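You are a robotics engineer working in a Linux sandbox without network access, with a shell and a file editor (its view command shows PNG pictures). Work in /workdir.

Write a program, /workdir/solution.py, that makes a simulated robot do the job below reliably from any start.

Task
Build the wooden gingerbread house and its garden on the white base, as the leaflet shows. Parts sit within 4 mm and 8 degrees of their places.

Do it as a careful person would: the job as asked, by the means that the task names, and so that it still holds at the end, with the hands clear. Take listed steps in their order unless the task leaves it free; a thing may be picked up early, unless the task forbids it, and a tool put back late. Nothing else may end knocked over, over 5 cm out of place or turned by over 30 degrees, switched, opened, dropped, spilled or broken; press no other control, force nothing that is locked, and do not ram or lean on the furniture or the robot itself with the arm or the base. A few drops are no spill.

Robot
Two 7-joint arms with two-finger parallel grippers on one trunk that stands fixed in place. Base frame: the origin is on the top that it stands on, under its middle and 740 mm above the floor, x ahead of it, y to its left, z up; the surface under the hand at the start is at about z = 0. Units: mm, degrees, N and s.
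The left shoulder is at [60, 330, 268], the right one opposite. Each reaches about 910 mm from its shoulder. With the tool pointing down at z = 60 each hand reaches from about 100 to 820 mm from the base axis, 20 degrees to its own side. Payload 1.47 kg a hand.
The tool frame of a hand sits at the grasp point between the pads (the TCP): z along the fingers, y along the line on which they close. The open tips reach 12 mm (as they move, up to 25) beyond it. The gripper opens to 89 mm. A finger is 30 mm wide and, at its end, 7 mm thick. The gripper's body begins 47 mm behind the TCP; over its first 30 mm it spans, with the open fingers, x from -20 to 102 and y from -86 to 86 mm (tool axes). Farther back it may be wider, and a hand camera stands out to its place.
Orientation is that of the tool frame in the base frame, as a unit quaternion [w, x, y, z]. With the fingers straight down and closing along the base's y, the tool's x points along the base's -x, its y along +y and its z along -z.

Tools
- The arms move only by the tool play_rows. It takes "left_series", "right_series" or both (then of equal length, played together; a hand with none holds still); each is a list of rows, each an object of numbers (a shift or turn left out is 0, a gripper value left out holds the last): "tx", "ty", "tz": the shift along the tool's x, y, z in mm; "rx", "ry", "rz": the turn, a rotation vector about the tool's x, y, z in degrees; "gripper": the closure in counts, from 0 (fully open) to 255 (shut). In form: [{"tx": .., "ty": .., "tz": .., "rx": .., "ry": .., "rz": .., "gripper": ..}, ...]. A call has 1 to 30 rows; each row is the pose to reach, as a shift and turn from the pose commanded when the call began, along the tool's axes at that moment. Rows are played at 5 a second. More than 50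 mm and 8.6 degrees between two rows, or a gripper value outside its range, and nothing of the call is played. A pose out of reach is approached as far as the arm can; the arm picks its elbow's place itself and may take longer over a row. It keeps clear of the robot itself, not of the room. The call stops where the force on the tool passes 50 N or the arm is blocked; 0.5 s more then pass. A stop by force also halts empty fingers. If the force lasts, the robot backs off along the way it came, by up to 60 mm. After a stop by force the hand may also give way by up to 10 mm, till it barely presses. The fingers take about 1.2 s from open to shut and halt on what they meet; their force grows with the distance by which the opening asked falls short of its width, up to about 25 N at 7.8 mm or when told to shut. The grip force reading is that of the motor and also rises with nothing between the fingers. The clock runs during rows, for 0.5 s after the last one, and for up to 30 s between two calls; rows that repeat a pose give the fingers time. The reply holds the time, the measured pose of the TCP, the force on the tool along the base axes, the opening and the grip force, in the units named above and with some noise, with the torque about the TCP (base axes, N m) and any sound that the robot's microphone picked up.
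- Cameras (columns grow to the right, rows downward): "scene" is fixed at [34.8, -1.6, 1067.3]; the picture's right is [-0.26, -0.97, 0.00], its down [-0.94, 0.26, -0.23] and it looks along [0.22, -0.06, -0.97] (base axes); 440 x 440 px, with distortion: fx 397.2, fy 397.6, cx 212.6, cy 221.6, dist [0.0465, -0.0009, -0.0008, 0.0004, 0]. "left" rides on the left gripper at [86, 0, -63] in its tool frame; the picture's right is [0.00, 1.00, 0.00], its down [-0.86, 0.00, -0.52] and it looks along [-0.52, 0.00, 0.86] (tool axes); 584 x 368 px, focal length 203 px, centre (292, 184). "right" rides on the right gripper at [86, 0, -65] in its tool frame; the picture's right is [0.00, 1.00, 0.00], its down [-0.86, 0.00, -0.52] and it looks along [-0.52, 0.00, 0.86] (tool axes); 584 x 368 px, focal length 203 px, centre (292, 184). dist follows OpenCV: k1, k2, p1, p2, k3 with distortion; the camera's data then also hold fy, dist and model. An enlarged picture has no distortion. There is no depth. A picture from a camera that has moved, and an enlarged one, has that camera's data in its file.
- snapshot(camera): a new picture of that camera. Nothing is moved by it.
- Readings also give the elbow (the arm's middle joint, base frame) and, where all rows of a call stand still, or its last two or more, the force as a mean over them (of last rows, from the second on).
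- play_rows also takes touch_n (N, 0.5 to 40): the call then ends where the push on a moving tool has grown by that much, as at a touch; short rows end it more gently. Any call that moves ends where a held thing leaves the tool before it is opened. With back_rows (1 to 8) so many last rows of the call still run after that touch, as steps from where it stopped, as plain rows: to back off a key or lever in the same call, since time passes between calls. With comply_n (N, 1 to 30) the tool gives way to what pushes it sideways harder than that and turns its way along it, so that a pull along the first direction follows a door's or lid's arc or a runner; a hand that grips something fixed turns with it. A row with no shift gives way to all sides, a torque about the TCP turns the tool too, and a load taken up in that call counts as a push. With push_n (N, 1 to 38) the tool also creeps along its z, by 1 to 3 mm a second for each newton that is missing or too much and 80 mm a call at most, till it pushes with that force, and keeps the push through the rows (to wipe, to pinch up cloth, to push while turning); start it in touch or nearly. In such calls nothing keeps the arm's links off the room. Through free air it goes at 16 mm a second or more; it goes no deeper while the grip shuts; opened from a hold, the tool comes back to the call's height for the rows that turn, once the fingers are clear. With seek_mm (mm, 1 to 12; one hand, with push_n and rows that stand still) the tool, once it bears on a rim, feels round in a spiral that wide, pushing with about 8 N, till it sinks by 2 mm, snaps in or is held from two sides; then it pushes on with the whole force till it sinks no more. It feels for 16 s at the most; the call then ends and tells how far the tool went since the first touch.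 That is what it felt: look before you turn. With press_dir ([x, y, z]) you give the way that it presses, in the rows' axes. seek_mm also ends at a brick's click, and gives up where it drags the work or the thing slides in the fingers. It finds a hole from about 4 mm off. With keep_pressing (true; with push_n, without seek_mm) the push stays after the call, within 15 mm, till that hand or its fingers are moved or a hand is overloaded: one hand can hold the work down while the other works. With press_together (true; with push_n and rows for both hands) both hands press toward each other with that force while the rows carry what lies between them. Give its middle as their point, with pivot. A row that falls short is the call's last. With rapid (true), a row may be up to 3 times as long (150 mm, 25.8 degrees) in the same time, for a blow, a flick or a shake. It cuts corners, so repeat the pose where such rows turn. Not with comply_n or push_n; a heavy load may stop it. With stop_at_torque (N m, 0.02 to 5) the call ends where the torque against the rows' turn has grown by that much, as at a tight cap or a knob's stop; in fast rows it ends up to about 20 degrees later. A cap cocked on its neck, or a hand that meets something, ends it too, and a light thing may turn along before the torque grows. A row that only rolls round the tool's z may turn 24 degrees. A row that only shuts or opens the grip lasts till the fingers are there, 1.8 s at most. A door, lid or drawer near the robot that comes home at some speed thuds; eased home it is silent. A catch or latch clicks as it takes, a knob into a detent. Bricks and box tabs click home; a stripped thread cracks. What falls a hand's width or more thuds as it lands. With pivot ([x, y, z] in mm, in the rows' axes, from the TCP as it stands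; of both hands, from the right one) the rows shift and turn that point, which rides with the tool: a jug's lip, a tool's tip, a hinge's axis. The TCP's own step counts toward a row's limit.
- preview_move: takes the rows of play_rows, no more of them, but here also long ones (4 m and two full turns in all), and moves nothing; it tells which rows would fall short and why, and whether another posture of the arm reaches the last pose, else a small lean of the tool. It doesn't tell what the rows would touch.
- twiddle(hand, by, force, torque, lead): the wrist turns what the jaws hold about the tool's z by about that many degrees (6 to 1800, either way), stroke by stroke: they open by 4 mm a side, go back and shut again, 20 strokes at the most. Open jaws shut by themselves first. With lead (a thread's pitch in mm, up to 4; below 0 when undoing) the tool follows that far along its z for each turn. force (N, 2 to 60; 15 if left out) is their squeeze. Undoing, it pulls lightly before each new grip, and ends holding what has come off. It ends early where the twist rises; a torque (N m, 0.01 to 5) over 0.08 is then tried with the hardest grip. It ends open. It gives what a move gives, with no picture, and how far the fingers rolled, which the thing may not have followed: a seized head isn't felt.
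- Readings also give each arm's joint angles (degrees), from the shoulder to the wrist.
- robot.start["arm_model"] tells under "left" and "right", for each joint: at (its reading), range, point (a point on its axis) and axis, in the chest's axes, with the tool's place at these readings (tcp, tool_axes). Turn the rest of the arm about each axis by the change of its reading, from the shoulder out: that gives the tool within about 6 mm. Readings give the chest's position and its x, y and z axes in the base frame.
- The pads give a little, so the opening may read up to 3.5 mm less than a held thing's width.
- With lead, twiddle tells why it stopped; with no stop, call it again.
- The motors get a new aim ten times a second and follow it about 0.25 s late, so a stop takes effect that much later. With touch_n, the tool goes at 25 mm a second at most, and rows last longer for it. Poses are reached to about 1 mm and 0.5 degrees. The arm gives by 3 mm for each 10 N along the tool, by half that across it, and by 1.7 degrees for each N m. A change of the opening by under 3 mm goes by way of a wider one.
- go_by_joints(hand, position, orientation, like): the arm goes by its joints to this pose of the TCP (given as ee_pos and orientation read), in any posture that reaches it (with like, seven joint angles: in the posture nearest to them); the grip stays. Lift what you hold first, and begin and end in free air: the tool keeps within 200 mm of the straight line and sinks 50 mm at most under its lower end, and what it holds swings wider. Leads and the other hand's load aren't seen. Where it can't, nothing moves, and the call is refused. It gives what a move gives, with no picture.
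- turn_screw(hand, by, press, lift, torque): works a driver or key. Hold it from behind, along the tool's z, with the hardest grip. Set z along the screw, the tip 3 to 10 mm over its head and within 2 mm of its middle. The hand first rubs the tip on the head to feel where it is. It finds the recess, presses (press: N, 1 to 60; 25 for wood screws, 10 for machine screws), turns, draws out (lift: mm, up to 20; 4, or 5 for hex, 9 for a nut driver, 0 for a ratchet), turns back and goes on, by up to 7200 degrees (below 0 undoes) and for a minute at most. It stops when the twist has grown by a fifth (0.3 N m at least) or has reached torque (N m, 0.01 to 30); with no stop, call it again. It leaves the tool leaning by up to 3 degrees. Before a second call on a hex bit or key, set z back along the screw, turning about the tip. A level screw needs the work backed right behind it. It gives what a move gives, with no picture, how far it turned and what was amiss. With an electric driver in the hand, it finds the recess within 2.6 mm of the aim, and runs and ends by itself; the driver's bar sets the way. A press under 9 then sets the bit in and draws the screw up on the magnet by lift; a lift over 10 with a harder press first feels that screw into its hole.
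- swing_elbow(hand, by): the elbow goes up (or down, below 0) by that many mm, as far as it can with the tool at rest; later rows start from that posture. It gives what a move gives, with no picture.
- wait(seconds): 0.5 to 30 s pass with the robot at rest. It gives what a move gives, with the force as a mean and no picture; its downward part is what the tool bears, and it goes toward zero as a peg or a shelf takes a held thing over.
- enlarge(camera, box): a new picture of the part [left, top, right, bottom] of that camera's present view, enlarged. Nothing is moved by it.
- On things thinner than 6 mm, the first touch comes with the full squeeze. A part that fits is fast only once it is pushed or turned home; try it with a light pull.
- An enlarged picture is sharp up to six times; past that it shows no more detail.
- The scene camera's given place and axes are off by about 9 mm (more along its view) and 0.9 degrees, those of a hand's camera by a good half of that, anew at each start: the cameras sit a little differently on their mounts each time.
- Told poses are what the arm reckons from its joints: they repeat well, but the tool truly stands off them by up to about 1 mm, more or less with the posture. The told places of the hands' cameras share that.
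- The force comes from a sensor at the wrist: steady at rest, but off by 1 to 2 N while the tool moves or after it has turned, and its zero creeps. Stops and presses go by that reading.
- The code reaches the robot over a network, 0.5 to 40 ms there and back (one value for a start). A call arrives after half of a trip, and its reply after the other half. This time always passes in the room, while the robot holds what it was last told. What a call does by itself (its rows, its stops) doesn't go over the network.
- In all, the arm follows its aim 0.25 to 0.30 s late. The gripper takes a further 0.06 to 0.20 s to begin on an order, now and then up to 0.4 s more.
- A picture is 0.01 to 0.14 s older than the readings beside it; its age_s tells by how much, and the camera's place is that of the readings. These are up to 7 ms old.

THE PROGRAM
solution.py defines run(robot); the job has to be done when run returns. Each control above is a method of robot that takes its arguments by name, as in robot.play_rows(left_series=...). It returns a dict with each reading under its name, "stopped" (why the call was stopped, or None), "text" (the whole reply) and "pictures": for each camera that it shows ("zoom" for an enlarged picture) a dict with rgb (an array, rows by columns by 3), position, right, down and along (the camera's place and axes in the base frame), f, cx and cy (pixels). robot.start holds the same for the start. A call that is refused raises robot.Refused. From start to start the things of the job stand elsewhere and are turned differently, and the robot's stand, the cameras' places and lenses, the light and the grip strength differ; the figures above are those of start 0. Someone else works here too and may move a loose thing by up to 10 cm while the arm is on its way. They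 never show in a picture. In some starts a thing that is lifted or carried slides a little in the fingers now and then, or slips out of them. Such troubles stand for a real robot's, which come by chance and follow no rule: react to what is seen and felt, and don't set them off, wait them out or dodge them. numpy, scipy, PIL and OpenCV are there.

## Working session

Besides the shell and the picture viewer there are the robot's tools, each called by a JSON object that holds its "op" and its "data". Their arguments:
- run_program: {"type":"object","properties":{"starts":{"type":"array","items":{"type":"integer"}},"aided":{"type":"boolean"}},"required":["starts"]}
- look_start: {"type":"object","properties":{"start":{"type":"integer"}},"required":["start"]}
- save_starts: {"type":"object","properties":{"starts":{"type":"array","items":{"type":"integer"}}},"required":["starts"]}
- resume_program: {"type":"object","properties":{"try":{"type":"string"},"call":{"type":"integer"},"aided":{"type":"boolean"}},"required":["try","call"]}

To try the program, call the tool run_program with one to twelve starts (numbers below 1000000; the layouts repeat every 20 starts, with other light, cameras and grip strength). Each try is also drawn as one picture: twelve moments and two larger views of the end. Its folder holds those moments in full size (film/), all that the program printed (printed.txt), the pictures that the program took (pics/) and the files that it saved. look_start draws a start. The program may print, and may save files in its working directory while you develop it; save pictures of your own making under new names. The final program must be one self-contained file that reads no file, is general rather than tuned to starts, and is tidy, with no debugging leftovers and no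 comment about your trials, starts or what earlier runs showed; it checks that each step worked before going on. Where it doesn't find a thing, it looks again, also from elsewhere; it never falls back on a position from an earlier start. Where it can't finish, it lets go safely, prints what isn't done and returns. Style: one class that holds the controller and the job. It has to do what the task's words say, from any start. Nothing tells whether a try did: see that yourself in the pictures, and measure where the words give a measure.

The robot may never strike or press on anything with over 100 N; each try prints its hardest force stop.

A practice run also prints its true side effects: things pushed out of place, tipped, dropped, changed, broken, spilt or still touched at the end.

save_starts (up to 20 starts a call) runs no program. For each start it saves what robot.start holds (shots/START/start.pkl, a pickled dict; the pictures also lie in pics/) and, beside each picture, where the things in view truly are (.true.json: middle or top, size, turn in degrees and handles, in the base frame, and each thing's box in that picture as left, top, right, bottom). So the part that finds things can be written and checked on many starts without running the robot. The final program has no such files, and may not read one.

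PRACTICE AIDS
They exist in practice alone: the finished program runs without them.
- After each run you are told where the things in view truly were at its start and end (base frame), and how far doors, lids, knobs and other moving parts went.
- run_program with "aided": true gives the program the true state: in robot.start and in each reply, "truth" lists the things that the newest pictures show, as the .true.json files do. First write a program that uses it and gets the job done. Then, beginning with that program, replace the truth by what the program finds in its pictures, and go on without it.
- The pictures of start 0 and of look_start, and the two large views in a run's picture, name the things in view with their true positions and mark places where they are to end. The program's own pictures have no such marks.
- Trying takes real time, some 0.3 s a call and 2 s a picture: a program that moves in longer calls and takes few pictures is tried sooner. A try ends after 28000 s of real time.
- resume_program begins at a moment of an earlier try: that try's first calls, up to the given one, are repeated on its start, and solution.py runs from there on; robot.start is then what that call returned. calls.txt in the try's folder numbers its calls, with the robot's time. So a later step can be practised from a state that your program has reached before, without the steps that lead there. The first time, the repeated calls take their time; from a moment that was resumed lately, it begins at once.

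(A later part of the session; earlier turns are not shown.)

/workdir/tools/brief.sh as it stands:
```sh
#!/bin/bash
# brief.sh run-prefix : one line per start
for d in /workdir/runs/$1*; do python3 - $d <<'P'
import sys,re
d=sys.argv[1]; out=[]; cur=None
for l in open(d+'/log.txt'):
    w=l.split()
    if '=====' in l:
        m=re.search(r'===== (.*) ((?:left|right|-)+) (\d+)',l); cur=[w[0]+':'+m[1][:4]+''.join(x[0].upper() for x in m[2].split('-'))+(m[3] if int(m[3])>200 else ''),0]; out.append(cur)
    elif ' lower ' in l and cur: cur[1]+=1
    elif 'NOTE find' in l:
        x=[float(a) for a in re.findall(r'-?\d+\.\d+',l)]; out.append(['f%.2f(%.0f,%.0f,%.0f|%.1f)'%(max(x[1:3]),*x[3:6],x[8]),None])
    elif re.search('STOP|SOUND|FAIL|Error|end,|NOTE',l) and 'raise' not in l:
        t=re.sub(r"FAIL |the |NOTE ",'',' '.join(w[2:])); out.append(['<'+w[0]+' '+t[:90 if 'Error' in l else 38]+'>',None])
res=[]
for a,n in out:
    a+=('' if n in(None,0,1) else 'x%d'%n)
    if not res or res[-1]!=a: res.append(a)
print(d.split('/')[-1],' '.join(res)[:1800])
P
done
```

{"op": "run_program", "data": {"starts": [2,80,81,82,87,88,89,90,92,94,96,98]}}

```text
start 2: the program ran to its end; ended at 915 s after 512 calls; force stops 0; side effects: none; picture: runs/032_start2/film.png
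truly, at the start (base frame, mm): snow base middle [184.0, 154.0, 11.0], turned 0.0 degrees; side wall middle [334.0, 458.0, 54.0], turned -87.0 degrees; side wall middle [266.0, 454.0, 54.0], turned -87.0 degrees; gable wall middle [470.0, 464.0, 72.0], turned -87.0 degrees; gable wall middle [402.0, 461.0, 72.0], turned -87.0 degrees; roof panel middle [186.0, -154.0, 19.0], turned 9.0 degrees; roof panel middle [429.0, -61.0, 33.0], turned -89.0 degrees; icing ridge middle [173.0, 18.0, 19.0], turned -91.0 degrees; chimney middle [390.0, -181.0, 26.0], turned 39.0 degrees; toy door middle [273.0, 318.0, 42.0], turned -87.0 degrees; tree base middle [409.0, 324.0, 43.0], turned -87.0 degrees; tree top middle [477.0, 328.0, 51.0], turned -87.0 degrees; cookie figure middle [341.0, 321.0, 50.0], turned -87.0 degrees; candy post middle [348.0, -208.0, 40.0], turned -19.0 degrees; candy post middle [248.0, -269.0, 30.0], turned -152.0 degrees; wall board middle [371.0, 407.0, 11.0], turned -87.0 degrees
truly, at the end (base frame, mm): snow base middle [184.0, 154.0, 11.0], turned 0.0 degrees; side wall middle [98.0, 179.0, 60.0], turned -90.0 degrees; side wall middle [190.0, 179.0, 60.0], turned 90.0 degrees; gable wall middle [144.0, 139.0, 94.0], turned -180.0 degrees; gable wall middle [143.0, 226.0, 85.0], turned -180.0 degrees; roof panel middle [190.0, 186.0, 129.0], turned 176.0 degrees; roof panel middle [57.0, 120.0, 65.0], turned 90.0 degrees; icing ridge middle [401.0, 148.0, 19.0], turned 0.0 degrees; chimney middle [390.0, -181.0, 26.0], turned 39.0 degrees; toy door middle [144.0, 123.0, 42.0], turned -179.0 degrees; tree base middle [409.0, 324.0, 43.0], turned -87.0 degrees; tree top middle [477.0, 328.0, 51.0], turned -87.0 degrees; cookie figure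 middle [341.0, 321.0, 50.0], turned -87.0 degrees; candy post middle [348.0, -208.0, 40.0], turned -19.0 degrees; candy post middle [248.0, -269.0, 30.0], turned -152.0 degrees; wall board middle [371.0, 407.0, 11.0], turned -87.0 degrees
Trouble: there is less room round the side wall than it seemed
Trouble: the base isn't where it was
Trouble: the base can't be found
Trouble: the base can't be found
Trouble: the base can't be found
Trouble: the base can't be found
Trouble: the base can't be found
Trouble: the base can't be found
Not done: ridge, chimney, tree base, tree top, candy post, candy post, figure

start 80: the program ran to its end; ended at 885 s after 630 calls; force stops 0; side effects: none; picture: runs/032_start80/film.png
truly, at the start (base frame, mm): snow base middle [306.0, -91.0, 11.0], turned -178.0 degrees; side wall middle [331.0, 268.0, 54.0], turned -95.0 degrees; side wall middle [263.0, 274.0, 54.0], turned -95.0 degrees; gable wall middle [467.0, 257.0, 72.0], turned -95.0 degrees; gable wall middle [399.0, 263.0, 72.0], turned -95.0 degrees; roof panel middle [182.0, -344.0, 19.0], turned -4.0 degrees; roof panel middle [425.0, -292.0, 33.0], turned -90.0 degrees; icing ridge middle [436.0, -415.0, 29.0], turned -90.0 degrees; chimney middle [255.0, -549.0, 16.0], turned -47.0 degrees; toy door middle [252.0, 138.0, 42.0], turned -95.0 degrees; tree base middle [387.0, 126.0, 43.0], turned -95.0 degrees; tree top middle [455.0, 121.0, 51.0], turned -95.0 degrees; cookie figure middle [320.0, 132.0, 50.0], turned -95.0 degrees; candy post middle [200.0, -497.0, 30.0], turned 39.0 degrees; candy post middle [478.0, -496.0, 30.0], turned -79.0 degrees; gingerbread house leaflet middle [626.0, -22.0, 133.0], turned -89.0 degrees
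truly, at the end (base frame, mm): snow base middle [306.0, -91.0, 11.0], turned -178.0 degrees; side wall middle [394.0, -112.0, 54.0], turned -88.0 degrees; side wall middle [302.0, -117.0, 54.0], turned 92.0 degrees; gable wall middle [350.0, -158.0, 84.0], turned 3.0 degrees; gable wall middle [346.0, -70.0, 84.0], turned -177.0 degrees; roof panel middle [301.0, -116.0, 124.0], turned 2.0 degrees; roof panel middle [395.0, -113.0, 124.0], turned 2.0 degrees; icing ridge middle [348.0, -114.0, 158.0], turned -178.0 degrees; chimney middle [349.0, -114.0, 177.0], turned 3.0 degrees; toy door middle [345.0, -58.0, 42.0], turned 3.0 degrees; tree base middle [222.0, -144.0, 43.0], turned -177.0 degrees; tree top middle [222.0, -144.0, 63.0], turned -87.0 degrees; cookie figure middle [226.0, -37.0, 50.0], turned 3.0 degrees; candy post middle [391.0, -14.0, 40.0], turned 154.0 degrees; candy post middle [295.0, -18.0, 40.0], turned 25.0 degrees; wall board middle [361.0, 214.0, 11.0], turned -95.0 degrees
Trouble: the roof panel has shifted too far in the fingers
Trouble: there is no free way for the right arm
Trouble: the roof panel isn't where it was
The house and its garden are built.

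start 81: the program ran to its end; ended at 869 s after 517 calls; force stops 0; side effects: none; picture: runs/032_start81/film.png
truly, at the start (base frame, mm): snow base middle [295.0, -77.0, 11.0], turned 0.0 degrees; side wall middle [313.0, 234.0, 54.0], turned -90.0 degrees; side wall middle [245.0, 234.0, 54.0], turned -90.0 degrees; gable wall middle [449.0, 235.0, 72.0], turned -90.0 degrees; gable wall middle [381.0, 235.0, 72.0], turned -90.0 degrees; roof panel middle [282.0, -290.0, 33.0], turned -92.0 degrees; roof panel middle [496.0, -435.0, 22.0], turned 63.0 degrees; icing ridge middle [167.0, -455.0, 25.0], turned 98.0 degrees; chimney middle [337.0, -459.0, 26.0], turned 13.0 degrees; toy door middle [246.0, 97.0, 42.0], turned -90.0 degrees; tree base middle [382.0, 98.0, 43.0], turned -90.0 degrees; tree top middle [450.0, 98.0, 51.0], turned -90.0 degrees; cookie figure middle [314.0, 97.0, 50.0], turned -90.0 degrees; candy post middle [443.0, -202.0, 8.0], turned 9.0 degrees; candy post middle [291.0, -504.0, 30.0], turned -74.0 degrees; gingerbread house leaflet middle [614.0, -102.0, 133.0], turned -89.0 degrees
truly, at the end (base frame, mm): snow base middle [295.0, -77.0, 11.0], turned 0.0 degrees; side wall middle [302.0, -46.0, 60.0], turned -91.0 degrees; side wall middle [210.0, -50.0, 60.0], turned 90.0 degrees; gable wall middle [256.0, -7.0, 94.0], turned -178.0 degrees; gable wall middle [256.0, -95.0, 85.0], turned -178.0 degrees; roof panel middle [163.0, -237.0, 24.0], turned 145.0 degrees; roof panel middle [160.0, 82.0, 26.0], turned 179.0 degrees; icing ridge middle [167.0, -455.0, 25.0], turned 98.0 degrees; chimney middle [337.0, -459.0, 26.0], turned 13.0 degrees; toy door middle [256.0, -108.0, 42.0], turned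 180.0 degrees; tree base middle [382.0, 98.0, 43.0], turned -90.0 degrees; tree top middle [450.0, 98.0, 51.0], turned -90.0 degrees; cookie figure middle [314.0, 97.0, 50.0], turned -90.0 degrees; candy post middle [443.0, -202.0, 8.0], turned 9.0 degrees; candy post middle [291.0, -504.0, 30.0], turned -74.0 degrees; wall board middle [347.0, 183.0, 11.0], turned -90.0 degrees
Trouble: the roof panel doesn't go in
Trouble: the base isn't where it was
Trouble: the base can't be found
Trouble: the base can't be found
Trouble: the base can't be found
Trouble: the base can't be found
Trouble: the base can't be found
Not done: roof panel, roof panel, ridge, chimney, tree base, tree top, candy post, candy post, figure

start 82: the program ran to its end; ended at 873 s after 636 calls; force stops 0; side effects: none; picture: runs/032_start82/film.png
truly, at the start (base frame, mm): snow base middle [184.0, 155.0, 11.0], turned 0.0 degrees; side wall middle [334.0, 458.0, 54.0], turned -87.0 degrees; side wall middle [266.0, 454.0, 54.0], turned -87.0 degrees; gable wall middle [470.0, 465.0, 72.0], turned -87.0 degrees; gable wall middle [402.0, 461.0, 72.0], turned -87.0 degrees; roof panel middle [186.0, -154.0, 19.0], turned 9.0 degrees; roof panel middle [429.0, -61.0, 33.0], turned -89.0 degrees; icing ridge middle [173.0, 18.0, 19.0], turned -91.0 degrees; chimney middle [390.0, -181.0, 26.0], turned 39.0 degrees; toy door middle [273.0, 318.0, 42.0], turned -87.0 degrees; tree base middle [409.0, 324.0, 43.0], turned -87.0 degrees; tree top middle [477.0, 328.0, 51.0], turned -87.0 degrees; cookie figure middle [341.0, 321.0, 50.0], turned -87.0 degrees; candy post middle [348.0, -207.0, 40.0], turned -19.0 degrees; candy post middle [248.0, -269.0, 30.0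], turned -152.0 degrees; wall board middle [371.0, 408.0, 11.0], turned -87.0 degrees
truly, at the end (base frame, mm): snow base middle [184.0, 154.0, 11.0], turned 0.0 degrees; side wall middle [98.0, 179.0, 54.0], turned -90.0 degrees; side wall middle [190.0, 179.0, 54.0], turned 90.0 degrees; gable wall middle [144.0, 135.0, 84.0], turned -180.0 degrees; gable wall middle [144.0, 223.0, 84.0], turned -180.0 degrees; roof panel middle [191.0, 179.0, 124.0], turned -180.0 degrees; roof panel middle [97.0, 178.0, 124.0], turned -180.0 degrees; icing ridge middle [144.0, 178.0, 158.0], turned -180.0 degrees; chimney middle [144.0, 178.0, 177.0], turned 90.0 degrees; toy door middle [144.0, 123.0, 42.0], turned -179.0 degrees; tree base middle [270.0, 204.0, 43.0], turned 0.0 degrees; tree top middle [270.0, 204.0, 63.0], turned 90.0 degrees; cookie figure middle [263.0, 97.0, 50.0], turned 0.0 degrees; candy post middle [192.0, 81.0, 40.0], turned -94.0 degrees; candy post middle [97.0, 81.0, 40.0], turned 101.0 degrees; wall board middle [370.0, 408.0, 11.0], turned -87.0 degrees
Trouble: there is less room round the side wall than it seemed
The house and its garden are built.

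start 87: the program ran to its end; ended at 1485 s after 937 calls; force stops 0; side effects: none; picture: runs/032_start87/film.png
truly, at the start (base frame, mm): snow base middle [237.0, -26.0, 11.0], turned -17.0 degrees; side wall middle [292.0, 318.0, 54.0], turned -90.0 degrees; side wall middle [224.0, 318.0, 54.0], turned -90.0 degrees; gable wall middle [428.0, 318.0, 72.0], turned -90.0 degrees; gable wall middle [360.0, 318.0, 72.0], turned -90.0 degrees; roof panel middle [235.0, -242.0, 33.0], turned -90.0 degrees; roof panel middle [375.0, -242.0, 33.0], turned -90.0 degrees; icing ridge middle [433.0, -446.0, 23.0], turned 116.0 degrees; chimney middle [258.0, -473.0, 11.0], turned -156.0 degrees; toy door middle [223.0, 181.0, 42.0], turned -90.0 degrees; tree base middle [359.0, 181.0, 43.0], turned -90.0 degrees; tree top middle [427.0, 181.0, 51.0], turned -90.0 degrees; cookie figure middle [291.0, 181.0, 50.0], turned -90.0 degrees; candy post middle [257.0, -395.0, 40.0], turned -13.0 degrees; gingerbread house leaflet middle [580.0, -20.0, 133.0], turned -90.0 degrees; wall board middle [325.0, 266.0, 11.0], turned -90.0 degrees
truly, at the end (base frame, mm): snow base middle [237.0, -26.0, 11.0], turned -17.0 degrees; side wall middle [250.0, -4.0, 54.0], turned -107.0 degrees; side wall middle [162.0, 23.0, 54.0], turned -107.0 degrees; gable wall middle [218.0, 52.0, 84.0], turned -17.0 degrees; gable wall middle [192.0, -32.0, 84.0], turned 163.0 degrees; roof panel middle [250.0, -4.0, 124.0], turned -17.0 degrees; roof panel middle [161.0, 24.0, 124.0], turned 163.0 degrees; icing ridge middle [206.0, 11.0, 158.0], turned -17.0 degrees; chimney middle [205.0, 11.0, 177.0], turned 73.0 degrees; toy door middle [189.0, -44.0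, 42.0], turned 163.0 degrees; tree base middle [334.0, -3.0, 43.0], turned -17.0 degrees; tree top middle [334.0, -3.0, 63.0], turned -107.0 degrees; cookie figure middle [291.0, 181.0, 50.0], turned -90.0 degrees; candy post middle [131.0, -71.0, 40.0], turned -95.0 degrees; candy post middle [152.0, -474.0, 30.0], turned -31.0 degrees; wall board middle [325.0, 266.0, 11.0], turned -90.0 degrees
Trouble: the roof panel slipped out of the fingers
Trouble: stopped (left hand): the held thing left the tool; the commanded pose is now the measured one
Trouble: the candy post can't be taken as it lies
Trouble: there is no free way for the right arm
Trouble: the candy post can't be taken as it lies
Trouble: the candy post can't be taken as it lies
Trouble: the candy post can't be taken as it lies
Trouble: the candy post can't be taken as it lies
Trouble: the candy post can't be taken as it lies
Not done: candy post, figure

start 88: the program ran to its end; ended at 952 s after 685 calls; force stops 0; side effects: none; picture: runs/032_start88/film.png
truly, at the start (base frame, mm): snow base middle [280.0, -101.0, 11.0], turned -175.0 degrees; side wall middle [324.0, 259.0, 54.0], turned -86.0 degrees; side wall middle [257.0, 255.0, 54.0], turned -86.0 degrees; gable wall middle [460.0, 268.0, 72.0], turned -86.0 degrees; gable wall middle [392.0, 263.0, 72.0], turned -86.0 degrees; roof panel middle [285.0, -292.0, 33.0], turned -90.0 degrees; roof panel middle [425.0, -292.0, 33.0], turned -90.0 degrees; icing ridge middle [321.0, -499.0, 28.0], turned 12.0 degrees; chimney middle [527.0, -405.0, 11.0], turned 116.0 degrees; toy door middle [265.0, 118.0, 42.0], turned -86.0 degrees; tree base middle [401.0, 127.0, 43.0], turned -86.0 degrees; tree top middle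 [469.0, 131.0, 51.0], turned -86.0 degrees; cookie figure middle [333.0, 122.0, 50.0], turned -86.0 degrees; candy post middle [225.0, -369.0, 40.0], turned 89.0 degrees; candy post middle [490.0, -497.0, 30.0], turned 34.0 degrees; gingerbread house leaflet middle [630.0, -70.0, 133.0], turned -90.0 degrees
truly, at the end (base frame, mm): snow base middle [280.0, -101.0, 11.0], turned -175.0 degrees; side wall middle [368.0, -118.0, 54.0], turned -85.0 degrees; side wall middle [277.0, -127.0, 54.0], turned -85.0 degrees; gable wall middle [327.0, -166.0, 84.0], turned 5.0 degrees; gable wall middle [319.0, -79.0, 84.0], turned -175.0 degrees; roof panel middle [276.0, -126.0, 124.0], turned -175.0 degrees; roof panel middle [370.0, -118.0, 124.0], turned 5.0 degrees; icing ridge middle [323.0, -123.0, 158.0], turned 5.0 degrees; chimney middle [323.0, -123.0, 177.0], turned 95.0 degrees; toy door middle [317.0, -66.0, 42.0], turned -175.0 degrees; tree base middle [200.0, -159.0, 43.0], turned -175.0 degrees; tree top middle [200.0, -158.0, 63.0], turned -85.0 degrees; cookie figure middle [197.0, -51.0, 50.0], turned 5.0 degrees; candy post middle [266.0, -28.0, 40.0], turned -134.0 degrees; candy post middle [361.0, -19.0, 40.0], turned 127.0 degrees; wall board middle [362.0, 209.0, 11.0], turned -86.0 degrees
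Trouble: the side wall slipped out of the fingers
Trouble: the side wall isn't where it was
Trouble: the roof panel slipped out of the fingers
Trouble: stopped (right hand): the held thing left the tool; the commanded pose is now the measured one
The house and its garden are built.

start 89: the program ran to its end; ended at 658 s after 463 calls; force stops 0; side effects: none; picture: runs/032_start89/film.png
truly, at the start (base frame, mm): snow base middle [355.0, 130.0, 11.0], turned -90.0 degrees; side wall middle [323.0, 454.0, 54.0], turned -89.0 degrees; side wall middle [255.0, 454.0, 54.0], turned -89.0 degrees; gable wall middle [459.0, 456.0, 72.0], turned -89.0 degrees; gable wall middle [391.0, 455.0, 72.0], turned -89.0 degrees; roof panel middle [180.0, -149.0, 19.0], turned -21.0 degrees; roof panel middle [425.0, -92.0, 33.0], turned -90.0 degrees; icing ridge middle [400.0, -185.0, 29.0], turned -90.0 degrees; chimney middle [183.0, -275.0, 11.0], turned 58.0 degrees; toy door middle [257.0, 317.0, 42.0], turned -89.0 degrees; tree base middle [393.0, 318.0, 43.0], turned -89.0 degrees; tree top middle [461.0, 319.0, 51.0], turned -89.0 degrees; cookie figure middle [325.0, 318.0, 50.0], turned -89.0 degrees; candy post middle [207.0, 70.0, 30.0], turned 100.0 degrees; candy post middle [244.0, -316.0, 30.0], turned 104.0 degrees; wall board middle [358.0, 403.0, 11.0], turned -89.0 degrees
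truly, at the end (base frame, mm): snow base middle [355.0, 130.0, 11.0], turned -90.0 degrees; side wall middle [380.0, 216.0, 54.0], turned -180.0 degrees; side wall middle [380.0, 124.0, 54.0], turned -180.0 degrees; gable wall middle [336.0, 170.0, 84.0], turned 90.0 degrees; gable wall middle [424.0, 170.0, 84.0], turned 90.0 degrees; roof panel middle [380.0, 123.0, 124.0], turned 90.0 degrees; roof panel middle [381.0, 217.0, 124.0], turned -90.0 degrees; icing ridge middle [381.0, 170.0, 158.0], turned -90.0 degrees; chimney middle [183.0, -275.0, 11.0], turned 58.0 degrees; toy door middle [323.0, 170.0, 42.0], turned 90.0 degrees; tree base middle [408.0, 313.0, 43.0], turned -92.0 degrees; tree top middle [476.0, 311.0, 51.0], turned -92.0 degrees; cookie figure middle [340.0, 315.0, 50.0], turned -92.0 degrees; candy post middle [207.0, 70.0, 30.0], turned 100.0 degrees; candy post middle [244.0, -316.0, 30.0], turned 104.0 degrees; gingerbread house leaflet middle [627.0, 144.0, 133.0], turned -91.0 degrees
Trouble: the gable wall isn't where it was
Trouble: the base isn't where it was
Trouble: the gable wall isn't where it was
Trouble: the door isn't where it was
r roll in (-75, 75)), key=lambda each: length(each - self.posture(hand))):
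                          ~~~~~~~~^~~~~~~~~~~~~~~~~~~~~
TypeError: unsupported operand type(s) for +: 'NoneType' and 'float'

start 90: the program ran to its end; ended at 848 s after 603 calls; force stops 0; side effects: none; picture: runs/032_start90/film.png
truly, at the start (base frame, mm): snow base middle [207.0, -47.0, 11.0], turned 3.0 degrees; side wall middle [325.0, 258.0, 54.0], turned -89.0 degrees; side wall middle [257.0, 257.0, 54.0], turned -89.0 degrees; gable wall middle [461.0, 261.0, 72.0], turned -89.0 degrees; gable wall middle [393.0, 260.0, 72.0], turned -89.0 degrees; roof panel middle [285.0, -292.0, 33.0], turned -90.0 degrees; roof panel middle [440.0, -124.0, 13.0], turned -62.0 degrees; icing ridge middle [490.0, -376.0, 23.0], turned 0.0 degrees; chimney middle [325.0, -521.0, 11.0], turned -10.0 degrees; toy door middle [260.0, 120.0, 42.0], turned -89.0 degrees; tree base middle [396.0, 123.0, 43.0], turned -89.0 degrees; tree top middle [464.0, 124.0, 51.0], turned -89.0 degrees; cookie figure middle [328.0, 122.0, 50.0], turned -89.0 degrees; candy post middle [291.0, -423.0, 40.0], turned 149.0 degrees; candy post middle [167.0, -279.0, 30.0], turned 148.0 degrees; wall board middle [360.0, 207.0, 11.0], turned -89.0 degrees
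truly, at the end (base frame, mm): snow base middle [207.0, -48.0, 11.0], turned 3.0 degrees; side wall middle [211.0, -23.0, 54.0], turned -87.0 degrees; side wall middle [120.0, -28.0, 54.0], turned -87.0 degrees; gable wall middle [163.0, 18.0, 84.0], turned 3.0 degrees; gable wall middle [168.0, -69.0, 84.0], turned -177.0 degrees; roof panel middle [119.0, -28.0, 124.0], turned -177.0 degrees; roof panel middle [212.0, -23.0, 124.0], turned 3.0 degrees; icing ridge middle [166.0, -25.0, 158.0], turned 3.0 degrees; chimney middle [166.0, -25.0, 177.0], turned -87.0 degrees; toy door middle [169.0, -81.0, 42.0], turned -176.0 degrees; tree base middle [290.0, 8.0, 43.0], turned -177.0 degrees; tree top middle [290.0, 8.0, 63.0], turned -87.0 degrees; cookie figure middle [288.0, -101.0, 50.0], turned 4.0 degrees; candy post middle [123.0, -127.0, 40.0], turned 92.0 degrees; candy post middle [219.0, -121.0, 40.0], turned 59.0 degrees; wall board middle [351.0, 205.0, 11.0], turned -89.0 degrees
Trouble: the gable wall isn't where it was
Trouble: the chimney isn't where it was
The house and its garden are built.

start 92: the program ran to its end; ended at 1294 s after 880 calls; force stops 0; side effects: none; picture: runs/032_start92/film.png
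truly, at the start (base frame, mm): snow base middle [363.0, -63.0, 11.0], turned -92.0 degrees; side wall middle [321.0, 272.0, 54.0], turned -90.0 degrees; side wall middle [253.0, 272.0, 54.0], turned -90.0 degrees; gable wall middle [457.0, 272.0, 72.0], turned -90.0 degrees; gable wall middle [389.0, 272.0, 72.0], turned -90.0 degrees; roof panel middle [285.0, -292.0, 33.0], turned -90.0 degrees; roof panel middle [425.0, -292.0, 33.0], turned -90.0 degrees; icing ridge middle [168.0, -491.0, 23.0], turned -32.0 degrees; chimney middle [447.0, -521.0, 11.0], turned -3.0 degrees; toy door middle [253.0, 135.0, 42.0], turned -90.0 degrees; tree base middle [389.0, 135.0, 43.0], turned -90.0 degrees; tree top middle [457.0, 135.0, 51.0], turned -90.0 degrees; cookie figure middle [321.0, 135.0, 50.0], turned -90.0 degrees; candy post middle [203.0, -165.0, 30.0], turned 111.0 degrees; candy post middle [191.0, -389.0, 30.0], turned 60.0 degrees; gingerbread house leaflet middle [624.0, -103.0, 133.0], turned -92.0 degrees
truly, at the end (base frame, mm): snow base middle [363.0, -63.0, 11.0], turned -92.0 degrees; side wall middle [387.0, -70.0, 54.0], turned 178.0 degrees; side wall middle [390.0, 22.0, 54.0], turned 178.0 degrees; gable wall middle [433.0, -25.0, 84.0], turned 88.0 degrees; gable wall middle [345.0, -22.0, 84.0], turned 88.0 degrees; roof panel middle [389.0, 23.0, 124.0], turned -93.0 degrees; roof panel middle [386.0, -70.0, 124.0], turned -92.0 degrees; icing ridge middle [378.0, -23.0, 158.0], turned 88.0 degrees; chimney middle [378.0, -23.0, 177.0], turned 178.0 degrees; toy door middle [333.0, -22.0, 42.0], turned -92.0 degrees; tree base middle [410.0, -150.0, 43.0], turned 88.0 degrees; tree top middle [411.0, -151.0, 63.0], turned 178.0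 degrees; cookie figure middle [303.0, -139.0, 50.0], turned -92.0 degrees; candy post middle [289.0, -68.0, 40.0], turned -20.0 degrees; candy post middle [291.0, 27.0, 40.0], turned -141.0 degrees; wall board middle [369.0, 217.0, 11.0], turned -90.0 degrees
Trouble: the side wall isn't where it was
Trouble: the gable wall isn't where it was
Trouble: the gable wall isn't where it was
Trouble: the door isn't where it was
Trouble: the tree base isn't where it was
Trouble: the tree top isn't where it was
Trouble: the figure isn't where it was
Trouble: the ridge doesn't sit right
Trouble: the ridge can't be taken as it lies
Trouble: the ridge can't be taken as it lies
Trouble: the ridge can't be taken as it lies
Trouble: the ridge can't be taken as it lies
Trouble: the ridge can't be taken as it lies
Not done: ridge

start 94: the program ran to its end; ended at 757 s after 568 calls; force stops 0; side effects: none; picture: runs/032_start94/film.png
truly, at the start (base frame, mm): snow base middle [374.0, 198.0, 11.0], turned -1.0 degrees; side wall middle [301.0, 540.0, 54.0], turned -80.0 degrees; side wall middle [234.0, 528.0, 54.0], turned -80.0 degrees; gable wall middle [435.0, 565.0, 72.0], turned -80.0 degrees; gable wall middle [368.0, 552.0, 72.0], turned -80.0 degrees; roof panel middle [157.0, -128.0, 18.0], turned -55.0 degrees; roof panel middle [425.0, 8.0, 33.0], turned -90.0 degrees; icing ridge middle [165.0, 113.0, 19.0], turned 19.0 degrees; chimney middle [429.0, -236.0, 16.0], turned 107.0 degrees; toy door middle [259.0, 393.0, 42.0], turned -80.0 degrees; tree base middle [393.0, 417.0, 43.0], turned -80.0 degrees; tree top middle [459.0, 430.0, 51.0], turned -80.0 degrees; cookie figure middle [326.0, 405.0, 50.0], turned -80.0 degrees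; candy post middle [519.0, -50.0, 30.0], turned 69.0 degrees; candy post middle [325.0, -129.0, 40.0], turned 176.0 degrees; wall board middle [344.0, 495.0, 11.0], turned -80.0 degrees
truly, at the end (base frame, mm): snow base middle [374.0, 198.0, 11.0], turned -1.0 degrees; side wall middle [289.0, 225.0, 54.0], turned -91.0 degrees; side wall middle [381.0, 223.0, 54.0], turned -91.0 degrees; gable wall middle [334.0, 180.0, 84.0], turned 179.0 degrees; gable wall middle [336.0, 269.0, 84.0], turned 179.0 degrees; roof panel middle [382.0, 224.0, 124.0], turned -1.0 degrees; roof panel middle [289.0, 226.0, 124.0], turned 179.0 degrees; icing ridge middle [335.0, 225.0, 158.0], turned 179.0 degrees; chimney middle [336.0, 225.0, 177.0], turned 179.0 degrees; toy door middle [334.0, 168.0, 42.0], turned 179.0 degrees; tree base middle [462.0, 246.0, 43.0], turned 179.0 degrees; tree top middle [461.0, 246.0, 63.0], turned 89.0 degrees; cookie figure middle [451.0, 139.0, 50.0], turned 179.0 degrees; candy post middle [381.0, 124.0, 40.0], turned -158.0 degrees; candy post middle [285.0, 127.0, 40.0], turned 153.0 degrees; napkin middle [345.0, -379.0, 21.0], its own corners [[372.0, -303.0, 1.0], [422.0, -384.0, 1.0], [329.0, -491.0, 1.0], [260.0, -427.0, 1.0]], 27% lying open
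The house and its garden are built.

start 96: the program ran to its end; ended at 1163 s after 841 calls; force stops 0; side effects: none; picture: runs/032_start96/film.png
truly, at the start (base frame, mm): snow base middle [266.0, 75.0, 11.0], turned -94.0 degrees; side wall middle [279.0, 416.0, 54.0], turned -94.0 degrees; side wall middle [211.0, 420.0, 54.0], turned -94.0 degrees; gable wall middle [415.0, 407.0, 72.0], turned -94.0 degrees; gable wall middle [347.0, 411.0, 72.0], turned -94.0 degrees; roof panel middle [106.0, -175.0, 18.0], turned -24.0 degrees; roof panel middle [375.0, -142.0, 33.0], turned -90.0 degrees; icing ridge middle [349.0, -235.0, 29.0], turned -90.0 degrees; chimney middle [328.0, -370.0, 11.0], turned -173.0 degrees; toy door middle [203.0, 283.0, 42.0], turned -94.0 degrees; tree base middle [338.0, 274.0, 43.0], turned -94.0 degrees; tree top middle [406.0, 270.0, 51.0], turned -94.0 degrees; cookie figure middle [271.0, 279.0, 50.0], turned -94.0 degrees; candy post middle [257.0, -187.0, 40.0], turned 74.0 degrees; candy post middle [254.0, -281.0, 40.0], turned 70.0 degrees; gingerbread house leaflet middle [580.0, 80.0, 133.0], turned -90.0 degrees
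truly, at the end (base frame, mm): snow base middle [266.0, 75.0, 11.0], turned -94.0 degrees; side wall middle [297.0, 158.0, 54.0], turned -4.0 degrees; side wall middle [291.0, 66.0, 54.0], turned 176.0 degrees; gable wall middle [250.0, 116.0, 84.0], turned 86.0 degrees; gable wall middle [338.0, 110.0, 84.0], turned 86.0 degrees; roof panel middle [291.0, 66.0, 124.0], turned -94.0 degrees; roof panel middle [298.0, 159.0, 124.0], turned -94.0 degrees; icing ridge middle [295.0, 113.0, 158.0], turned -94.0 degrees; chimney middle [295.0, 113.0, 177.0], turned 176.0 degrees; toy door middle [237.0, 117.0, 42.0], turned 86.0 degrees; tree base middle [311.0, -15.0, 43.0], turned 86.0 degrees; tree top middle [311.0, -15.0, 63.0], turned 175.0 degrees; cookie figure middle [202.0, 0.0, 50.0], turned 86.0 degrees; candy post middle [198.0, 167.0, 40.0], turned -66.0 degrees; candy post middle [192.0, 72.0, 40.0], turned -131.0 degrees; gingerbread house leaflet middle [580.0, 80.0, 133.0], turned -90.0 degrees
Trouble: the side wall isn't where it was
Trouble: the gable wall isn't where it was
Trouble: the gable wall isn't where it was
Trouble: the door isn't where it was
Trouble: the tree base isn't where it was
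Trouble: the tree top isn't where it was
Trouble: the figure isn't where it was
The house and its garden are built.

start 98: the program ran to its end; ended at 877 s after 633 calls; force stops 0; side effects: none; picture: runs/032_start98/film.png
truly, at the start (base frame, mm): snow base middle [265.0, 15.0, 11.0], turned 174.0 degrees; side wall middle [323.0, 350.0, 54.0], turned -85.0 degrees; side wall middle [255.0, 343.0, 54.0], turned -85.0 degrees; gable wall middle [458.0, 362.0, 72.0], turned -85.0 degrees; gable wall middle [391.0, 356.0, 72.0], turned -85.0 degrees; roof panel middle [288.0, -194.0, 33.0], turned -89.0 degrees; roof panel middle [500.0, -339.0, 23.0], turned 158.0 degrees; icing ridge middle [314.0, -355.0, 29.0], turned -3.0 degrees; chimney middle [513.0, -236.0, 16.0], turned 176.0 degrees; toy door middle [268.0, 207.0, 42.0], turned -85.0 degrees; tree base middle [403.0, 220.0, 43.0], turned -85.0 degrees; tree top middle [471.0, 226.0, 51.0], turned -85.0 degrees; cookie figure middle [336.0, 213.0, 50.0], turned -85.0 degrees; candy post middle [378.0, -127.0, 15.0], turned -66.0 degrees; candy post middle [187.0, -335.0, 30.0], turned 19.0 degrees; gingerbread house leaflet middle [630.0, 30.0, 133.0], turned -90.0 degrees
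truly, at the end (base frame, mm): snow base middle [265.0, 15.0, 11.0], turned 174.0 degrees; side wall middle [348.0, -19.0, 54.0], turned -96.0 degrees; side wall middle [257.0, -9.0, 54.0], turned 84.0 degrees; gable wall middle [299.0, -58.0, 84.0], turned -6.0 degrees; gable wall middle [307.0, 29.0, 84.0], turned 174.0 degrees; roof panel middle [256.0, -10.0, 124.0], turned 174.0 degrees; roof panel middle [350.0, -19.0, 124.0], turned 174.0 degrees; icing ridge middle [303.0, -14.0, 158.0], turned -6.0 degrees; chimney middle [303.0, -14.0, 177.0], turned 174.0 degrees; toy door middle [308.0, 42.0, 42.0], turned -5.0 degrees; tree base middle [174.0, -26.0, 43.0], turned 175.0 degrees; tree top middle [174.0, -27.0, 63.0], turned -96.0 degrees; cookie figure middle [193.0, 80.0, 50.0], turned -6.0 degrees; candy post middle [265.0, 89.0, 40.0], turned 166.0 degrees; candy post middle [360.0, 79.0, 40.0], turned 72.0 degrees; wall board middle [362.0, 301.0, 11.0], turned -85.0 degrees
Trouble: the candy post slipped out of the fingers
Trouble: stopped (right hand): the held thing left the tool; the commanded pose is now the measured one
Trouble: the candy post slipped out of the fingers
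Trouble: stopped (right hand): the held thing left the tool; the commanded pose is now the measured one
The house and its garden are built.
```

```bash
cd /workdir; tools/brief.sh 032
```

```text
032_start2 56:sideL 92:sideL <104 there is less room round side wall tha> 105:sideL 136:gablL 172:gablL 208:doorL 242:roofL 277:roofL 312:ridgL <338 base isn't where it was> <345 base 0.24> <352 base 0.39> <359 base 0.30> <366 base 0.26> <366 base can't be found> <373 base 0.18> <380 base 0.38> <387 base 0.28> <394 base 0.34> <394 base can't be found> <401 base 0.18> <408 base 0.37> <415 base 0.28> <422 base 0.38> <422 base can't be found> <429 base 0.18> <436 base 0.38> <443 base 0.29> <450 base 0.35> <450 base can't be found> <457 base 0.17> <464 base 0.39> <471 base 0.28> <478 base 0.33> <478 base can't be found> <485 base 0.18> <492 base 0.39> <499 base 0.32> <506 base 0.35> <506 base can't be found> <512 end, real 2224 s>
032_start80 f0.21(483,-473,30|0.2) f0.80(200,-496,29|1.0) 75:sideL 110:sideR 147:gablL 183:gablL 218:doorR 253:roofR 288:roofR <307 roof panel has shifted too far in fing> <308 refused right [-6.00 -43.70 -0.20 175.> <310 refused right [-7.40 -46.10 -1.10 169.> <312 refused right [-8.40 -49.00 -0.10 160.> <314 refused right [-7.00 -48.60 -0.90 147.> <314 there is no free way for right arm> 319:roofL <327 roof panel isn't where it was> f0.89(167,263,18|1.0) 342:roofL 376:ridgR 411:chimR 444:treeLx2 480:treeR 517:candR 552:candR 588:figuR <630 end, real 1720 s>
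032_start81 f0.39(289,-485,47|0.1) f0.66(291,-504,29|1.0) f0.73(337,-459,26|-1.0) 87:sideR 123:sideR 157:gablL 193:gablR 230:doorLx6 281:roofLx4 <335 roof panel doesn't go in> 341:roofR <369 base isn't where it was> <376 base 0.19> <383 base 0.12> <390 base 0.39> <397 base 0.40> <397 base can't be found> <404 base 0.17> <411 base 0.38> <418 base 0.43> <425 base 0.40> <425 base can't be found> <432 base 0.18> <439 base 0.34> <446 base 0.40> <453 base 0.39> <453 base can't be found> <460 base 0.18> <467 base 0.41> <474 base 0.42> <481 base 0.39> <481 base can't be found> <488 base 0.17> <495 base 0.36> <502 base 0.43> <509 base 0.40> <509 base can't be found> <517 end, real 2028 s>
032_start82 f0.86(172,18,18|1.0) f0.45(250,-263,32|1.0) f0.44(255,-260,33|0.8) f0.17(225,-596,13|-0.3) 124:sideL 159:sideL <171 there is less room round side wall tha> 172:sideL 204:gablL 240:gablL 276:doorL 310:roofL 344:roofL 377:ridgL 413:chimL 447:treeLx4 489:treeL 523:candL 557:candL 590:figuL <636 end, real 1762 s>
032_start87 f0.62(346,383,14|-0.1) f0.66(258,-473,10|0.0) 89:sideL 123:sideL 158:gablL 194:gablL 230:doorL 266:roofR 304:roofL <323 roof panel slipped out of fingers> <324 STOP go_by_joints stopped (left hand):> <325 stopped (left hand): held thing left t> f0.95(235,-243,32|1.0) 339:roofL 371:ridgR 406:chimR236 441:treeLx2 477:treeR 513:candRx2 <551 candy post can't be taken as it lies> f0.28(213,335,16|-0.4) f0.37(435,366,18|-0.5) f0.06(727,510,12|0.3) f0.12(716,155,10|0.2) <647 refused right [65.10 -13.70 4.00 102.0> <649 refused right [70.50 -9.10 5.60 111.80> <651 refused right [72.90 -6.80 6.80 116.40> <653 refused right [81.30 7.10 -4.70 103.60> <653 there is no free way for right arm> f0.29(435,321,17|-0.2) f0.21(226,378,25|-0.9) f0.08(705,404,59|0.4) f0.23(717,111,36|-0.1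) f0.57(433,365,7|-0.0) <740 candy post can't be taken as it lies> f0.63(434,365,8|-0.1) <753 candy post can't be taken as it lies> f0.41(360,364,10|-0.1) f0.59(433,365,7|0.0) <786 candy post can't be taken as it lies> f0.13(214,256,28|1.0) f0.57(434,365,11|-0.1) <819 candy post can't be taken as it lies> f0.27(298,308,12|-0.5) f0.14(212,260,23|1.0) f0.37(435,360,15|-0.4) f0.08(692,391,4|0.4) f0.11(714,159,21|-0.7) f0.12(703,59,41|0.9) f0.63(325,21,16|-0.1) <935 candy post can't be taken as it lies> <937 end, real 2836 s>
032_start88 55:sideL <79 STOP play_rows stopped in row 4 (left > <79 side wall slipped out of fingers> f0.97(229,-131,26|0.0) 93:sideLR459 151:sideR <159 side wall isn't where it was> f0.84(330,258,54|1.0) 173:sideLx4 216:gablL 251:gablL 286:doorR 321:roofR <342 roof panel slipped out of fingers> <343 STOP go_by_joints stopped (right hand)> <344 stopped (right hand): held thing left > f0.94(433,-200,32|1.0) 357:roofR 391:roofL 428:ridgR 463:chimR270 495:treeLx2 531:treeR 570:candR 606:candR 642:figuR <685 end, real 1783 s>
032_start89 f0.36(254,-299,48|0.1) f0.73(244,-316,29|1.0) 75:sideL 109:sideLx2 146:gablL 182:gablL <189 gable wall isn't where it was> f0.88(488,447,71|1.0) 202:gablL <229 base isn't where it was> <236 base 0.66> 240:gablL <247 gable wall isn't where it was> f0.86(140,182,62|1.0) 260:gablL 294:doorL <301 door isn't where it was> f0.54(270,319,40|1.0) 328:doorR 362:roofL 398:roofL 429:ridgL 462:chimRL733 <TypeError: operand type(s) for +: 'NoneType' and 'float'> <463 end, real 1444 s>
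032_start90 56:sideR 91:sideL 127:gablL 162:gablL <169 gable wall isn't where it was> f0.91(375,257,71|1.0) 182:gablR 218:doorLx6 263:roofL 298:roofR 331:ridgR 368:chimR <375 chimney isn't where it was> f0.80(325,-521,10|0.0) 388:chimR232 421:treeLx2 456:treeR 490:candR 523:candL 558:figuLx2 <603 end, real 1643 s>
032_start92 f0.75(191,-389,29|1.0) f0.75(447,-520,11|-0.0) 82:sideR 119:sideL <126 side wall isn't where it was> f0.84(272,269,54|1.0) 139:sideRx2 175:gablL <182 gable wall isn't where it was> f0.71(479,269,72|1.0) 195:gablL 231:gablL <238 gable wall isn't where it was> f0.82(411,269,72|1.0) 251:gablL 286:doorL <293 door isn't where it was> f0.71(270,133,41|1.0) 306:doorR <342 doubt door 0.00 [0.00 0.00]> 351:roofL 386:roofL 420:ridgR 456:chimR 491:treeL <499 tree base isn't where it was> f0.82(407,132,44|1.0) 512:treeL 549:treeL <557 tree top isn't where it was> f0.76(475,133,50|1.0) 570:treeL 606:candR 643:candLx2 680:figuL <688 figure isn't where it was> f0.86(339,132,51|1.0) 701:figuL <745 doubt ridge 0.53 [0.38 1.12]> <753 doubt ridge 0.71 [9.73 0.82]> f0.70(442,-114,8|0.1) <766 ridge doesn't sit right> <766 ridge can't be taken as it lies> f0.70(442,-116,9|0.1) <779 ridge can't be taken as it lies> f0.57(375,-164,15|-0.9) f0.42(283,-201,11|-0.4) f0.77(444,-9,-0|0.2) <812 ridge can't be taken as it lies> f0.71(442,-116,8|0.1) <825 ridge can't be taken as it lies> f0.52(396,-167,30|1.0) f0.47(302,-200,11|-0.4) f0.41(291,47,38|0.0) f0.35(52,-299,50|-0.9) f0.77(545,-147,-13|0.1) <877 ridge can't be taken as it lies> <880 end, real 2353 s>
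032_start94 56:sideL 91:sideLx3 130:gablL 166:gablL 202:doorL 239:roofR 273:roofL 311:ridgR 347:chimL 382:treeLx4 424:treeL 457:candL 490:candL 523:figuLx2 <568 end, real 1604 s>
032_start96 f0.75(328,-370,10|0.0) 70:sideL 105:sideL <113 side wall isn't where it was> f0.92(306,413,54|1.0) 126:sideR 160:gablL <167 gable wall isn't where it was> f0.90(382,404,72|1.0) 180:gablL 216:gablL <223 gable wall isn't where it was> f0.22(391,533,85|-0.6) f0.81(466,385,72|1.0) 249:gablL 284:doorR <292 door isn't where it was> f0.54(233,285,41|1.0) 320:doorRLR821 402:roofL 438:roofL 474:ridgL 508:chimR242 543:treeR <552 tree base isn't where it was> f0.41(424,252,30|1.0) f0.82(367,262,43|1.0) 579:treeLx2 615:treeL <623 tree top isn't where it was> f0.65(434,251,51|1.0) 636:treeL 670:candLx7 728:candR 764:figuL <771 figure isn't where it was> f0.87(300,273,50|1.0) 784:figuR <828 doubt candy post 0.52 [1.07 0.37]> <841 end, real 2243 s>
032_start98 56:sideL 91:sideR 126:gablL 162:gablL 198:doorR 232:roofR 267:roofL 304:ridgR 339:chimR 371:treeL 407:treeL 443:candR 479:candR <500 STOP go_by_joints stopped (right hand)> <500 SOUND ['heard: thud'] ['heard', 'stopp> <500 candy post slipped out of fingers> <501 STOP go_by_joints stopped (right hand)> <502 stopped (right hand): held thing left > f0.89(412,-340,19|0.2) 515:candR <536 SOUND ['heard: thud, thud'] ['heard']> <536 candy post slipped out of fingers> <537 STOP go_by_joints stopped (right hand)> <538 stopped (right hand): held thing left > f0.90(374,-284,18|0.2) 552:candR 588:figuR <633 end, real 1711 s>
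```

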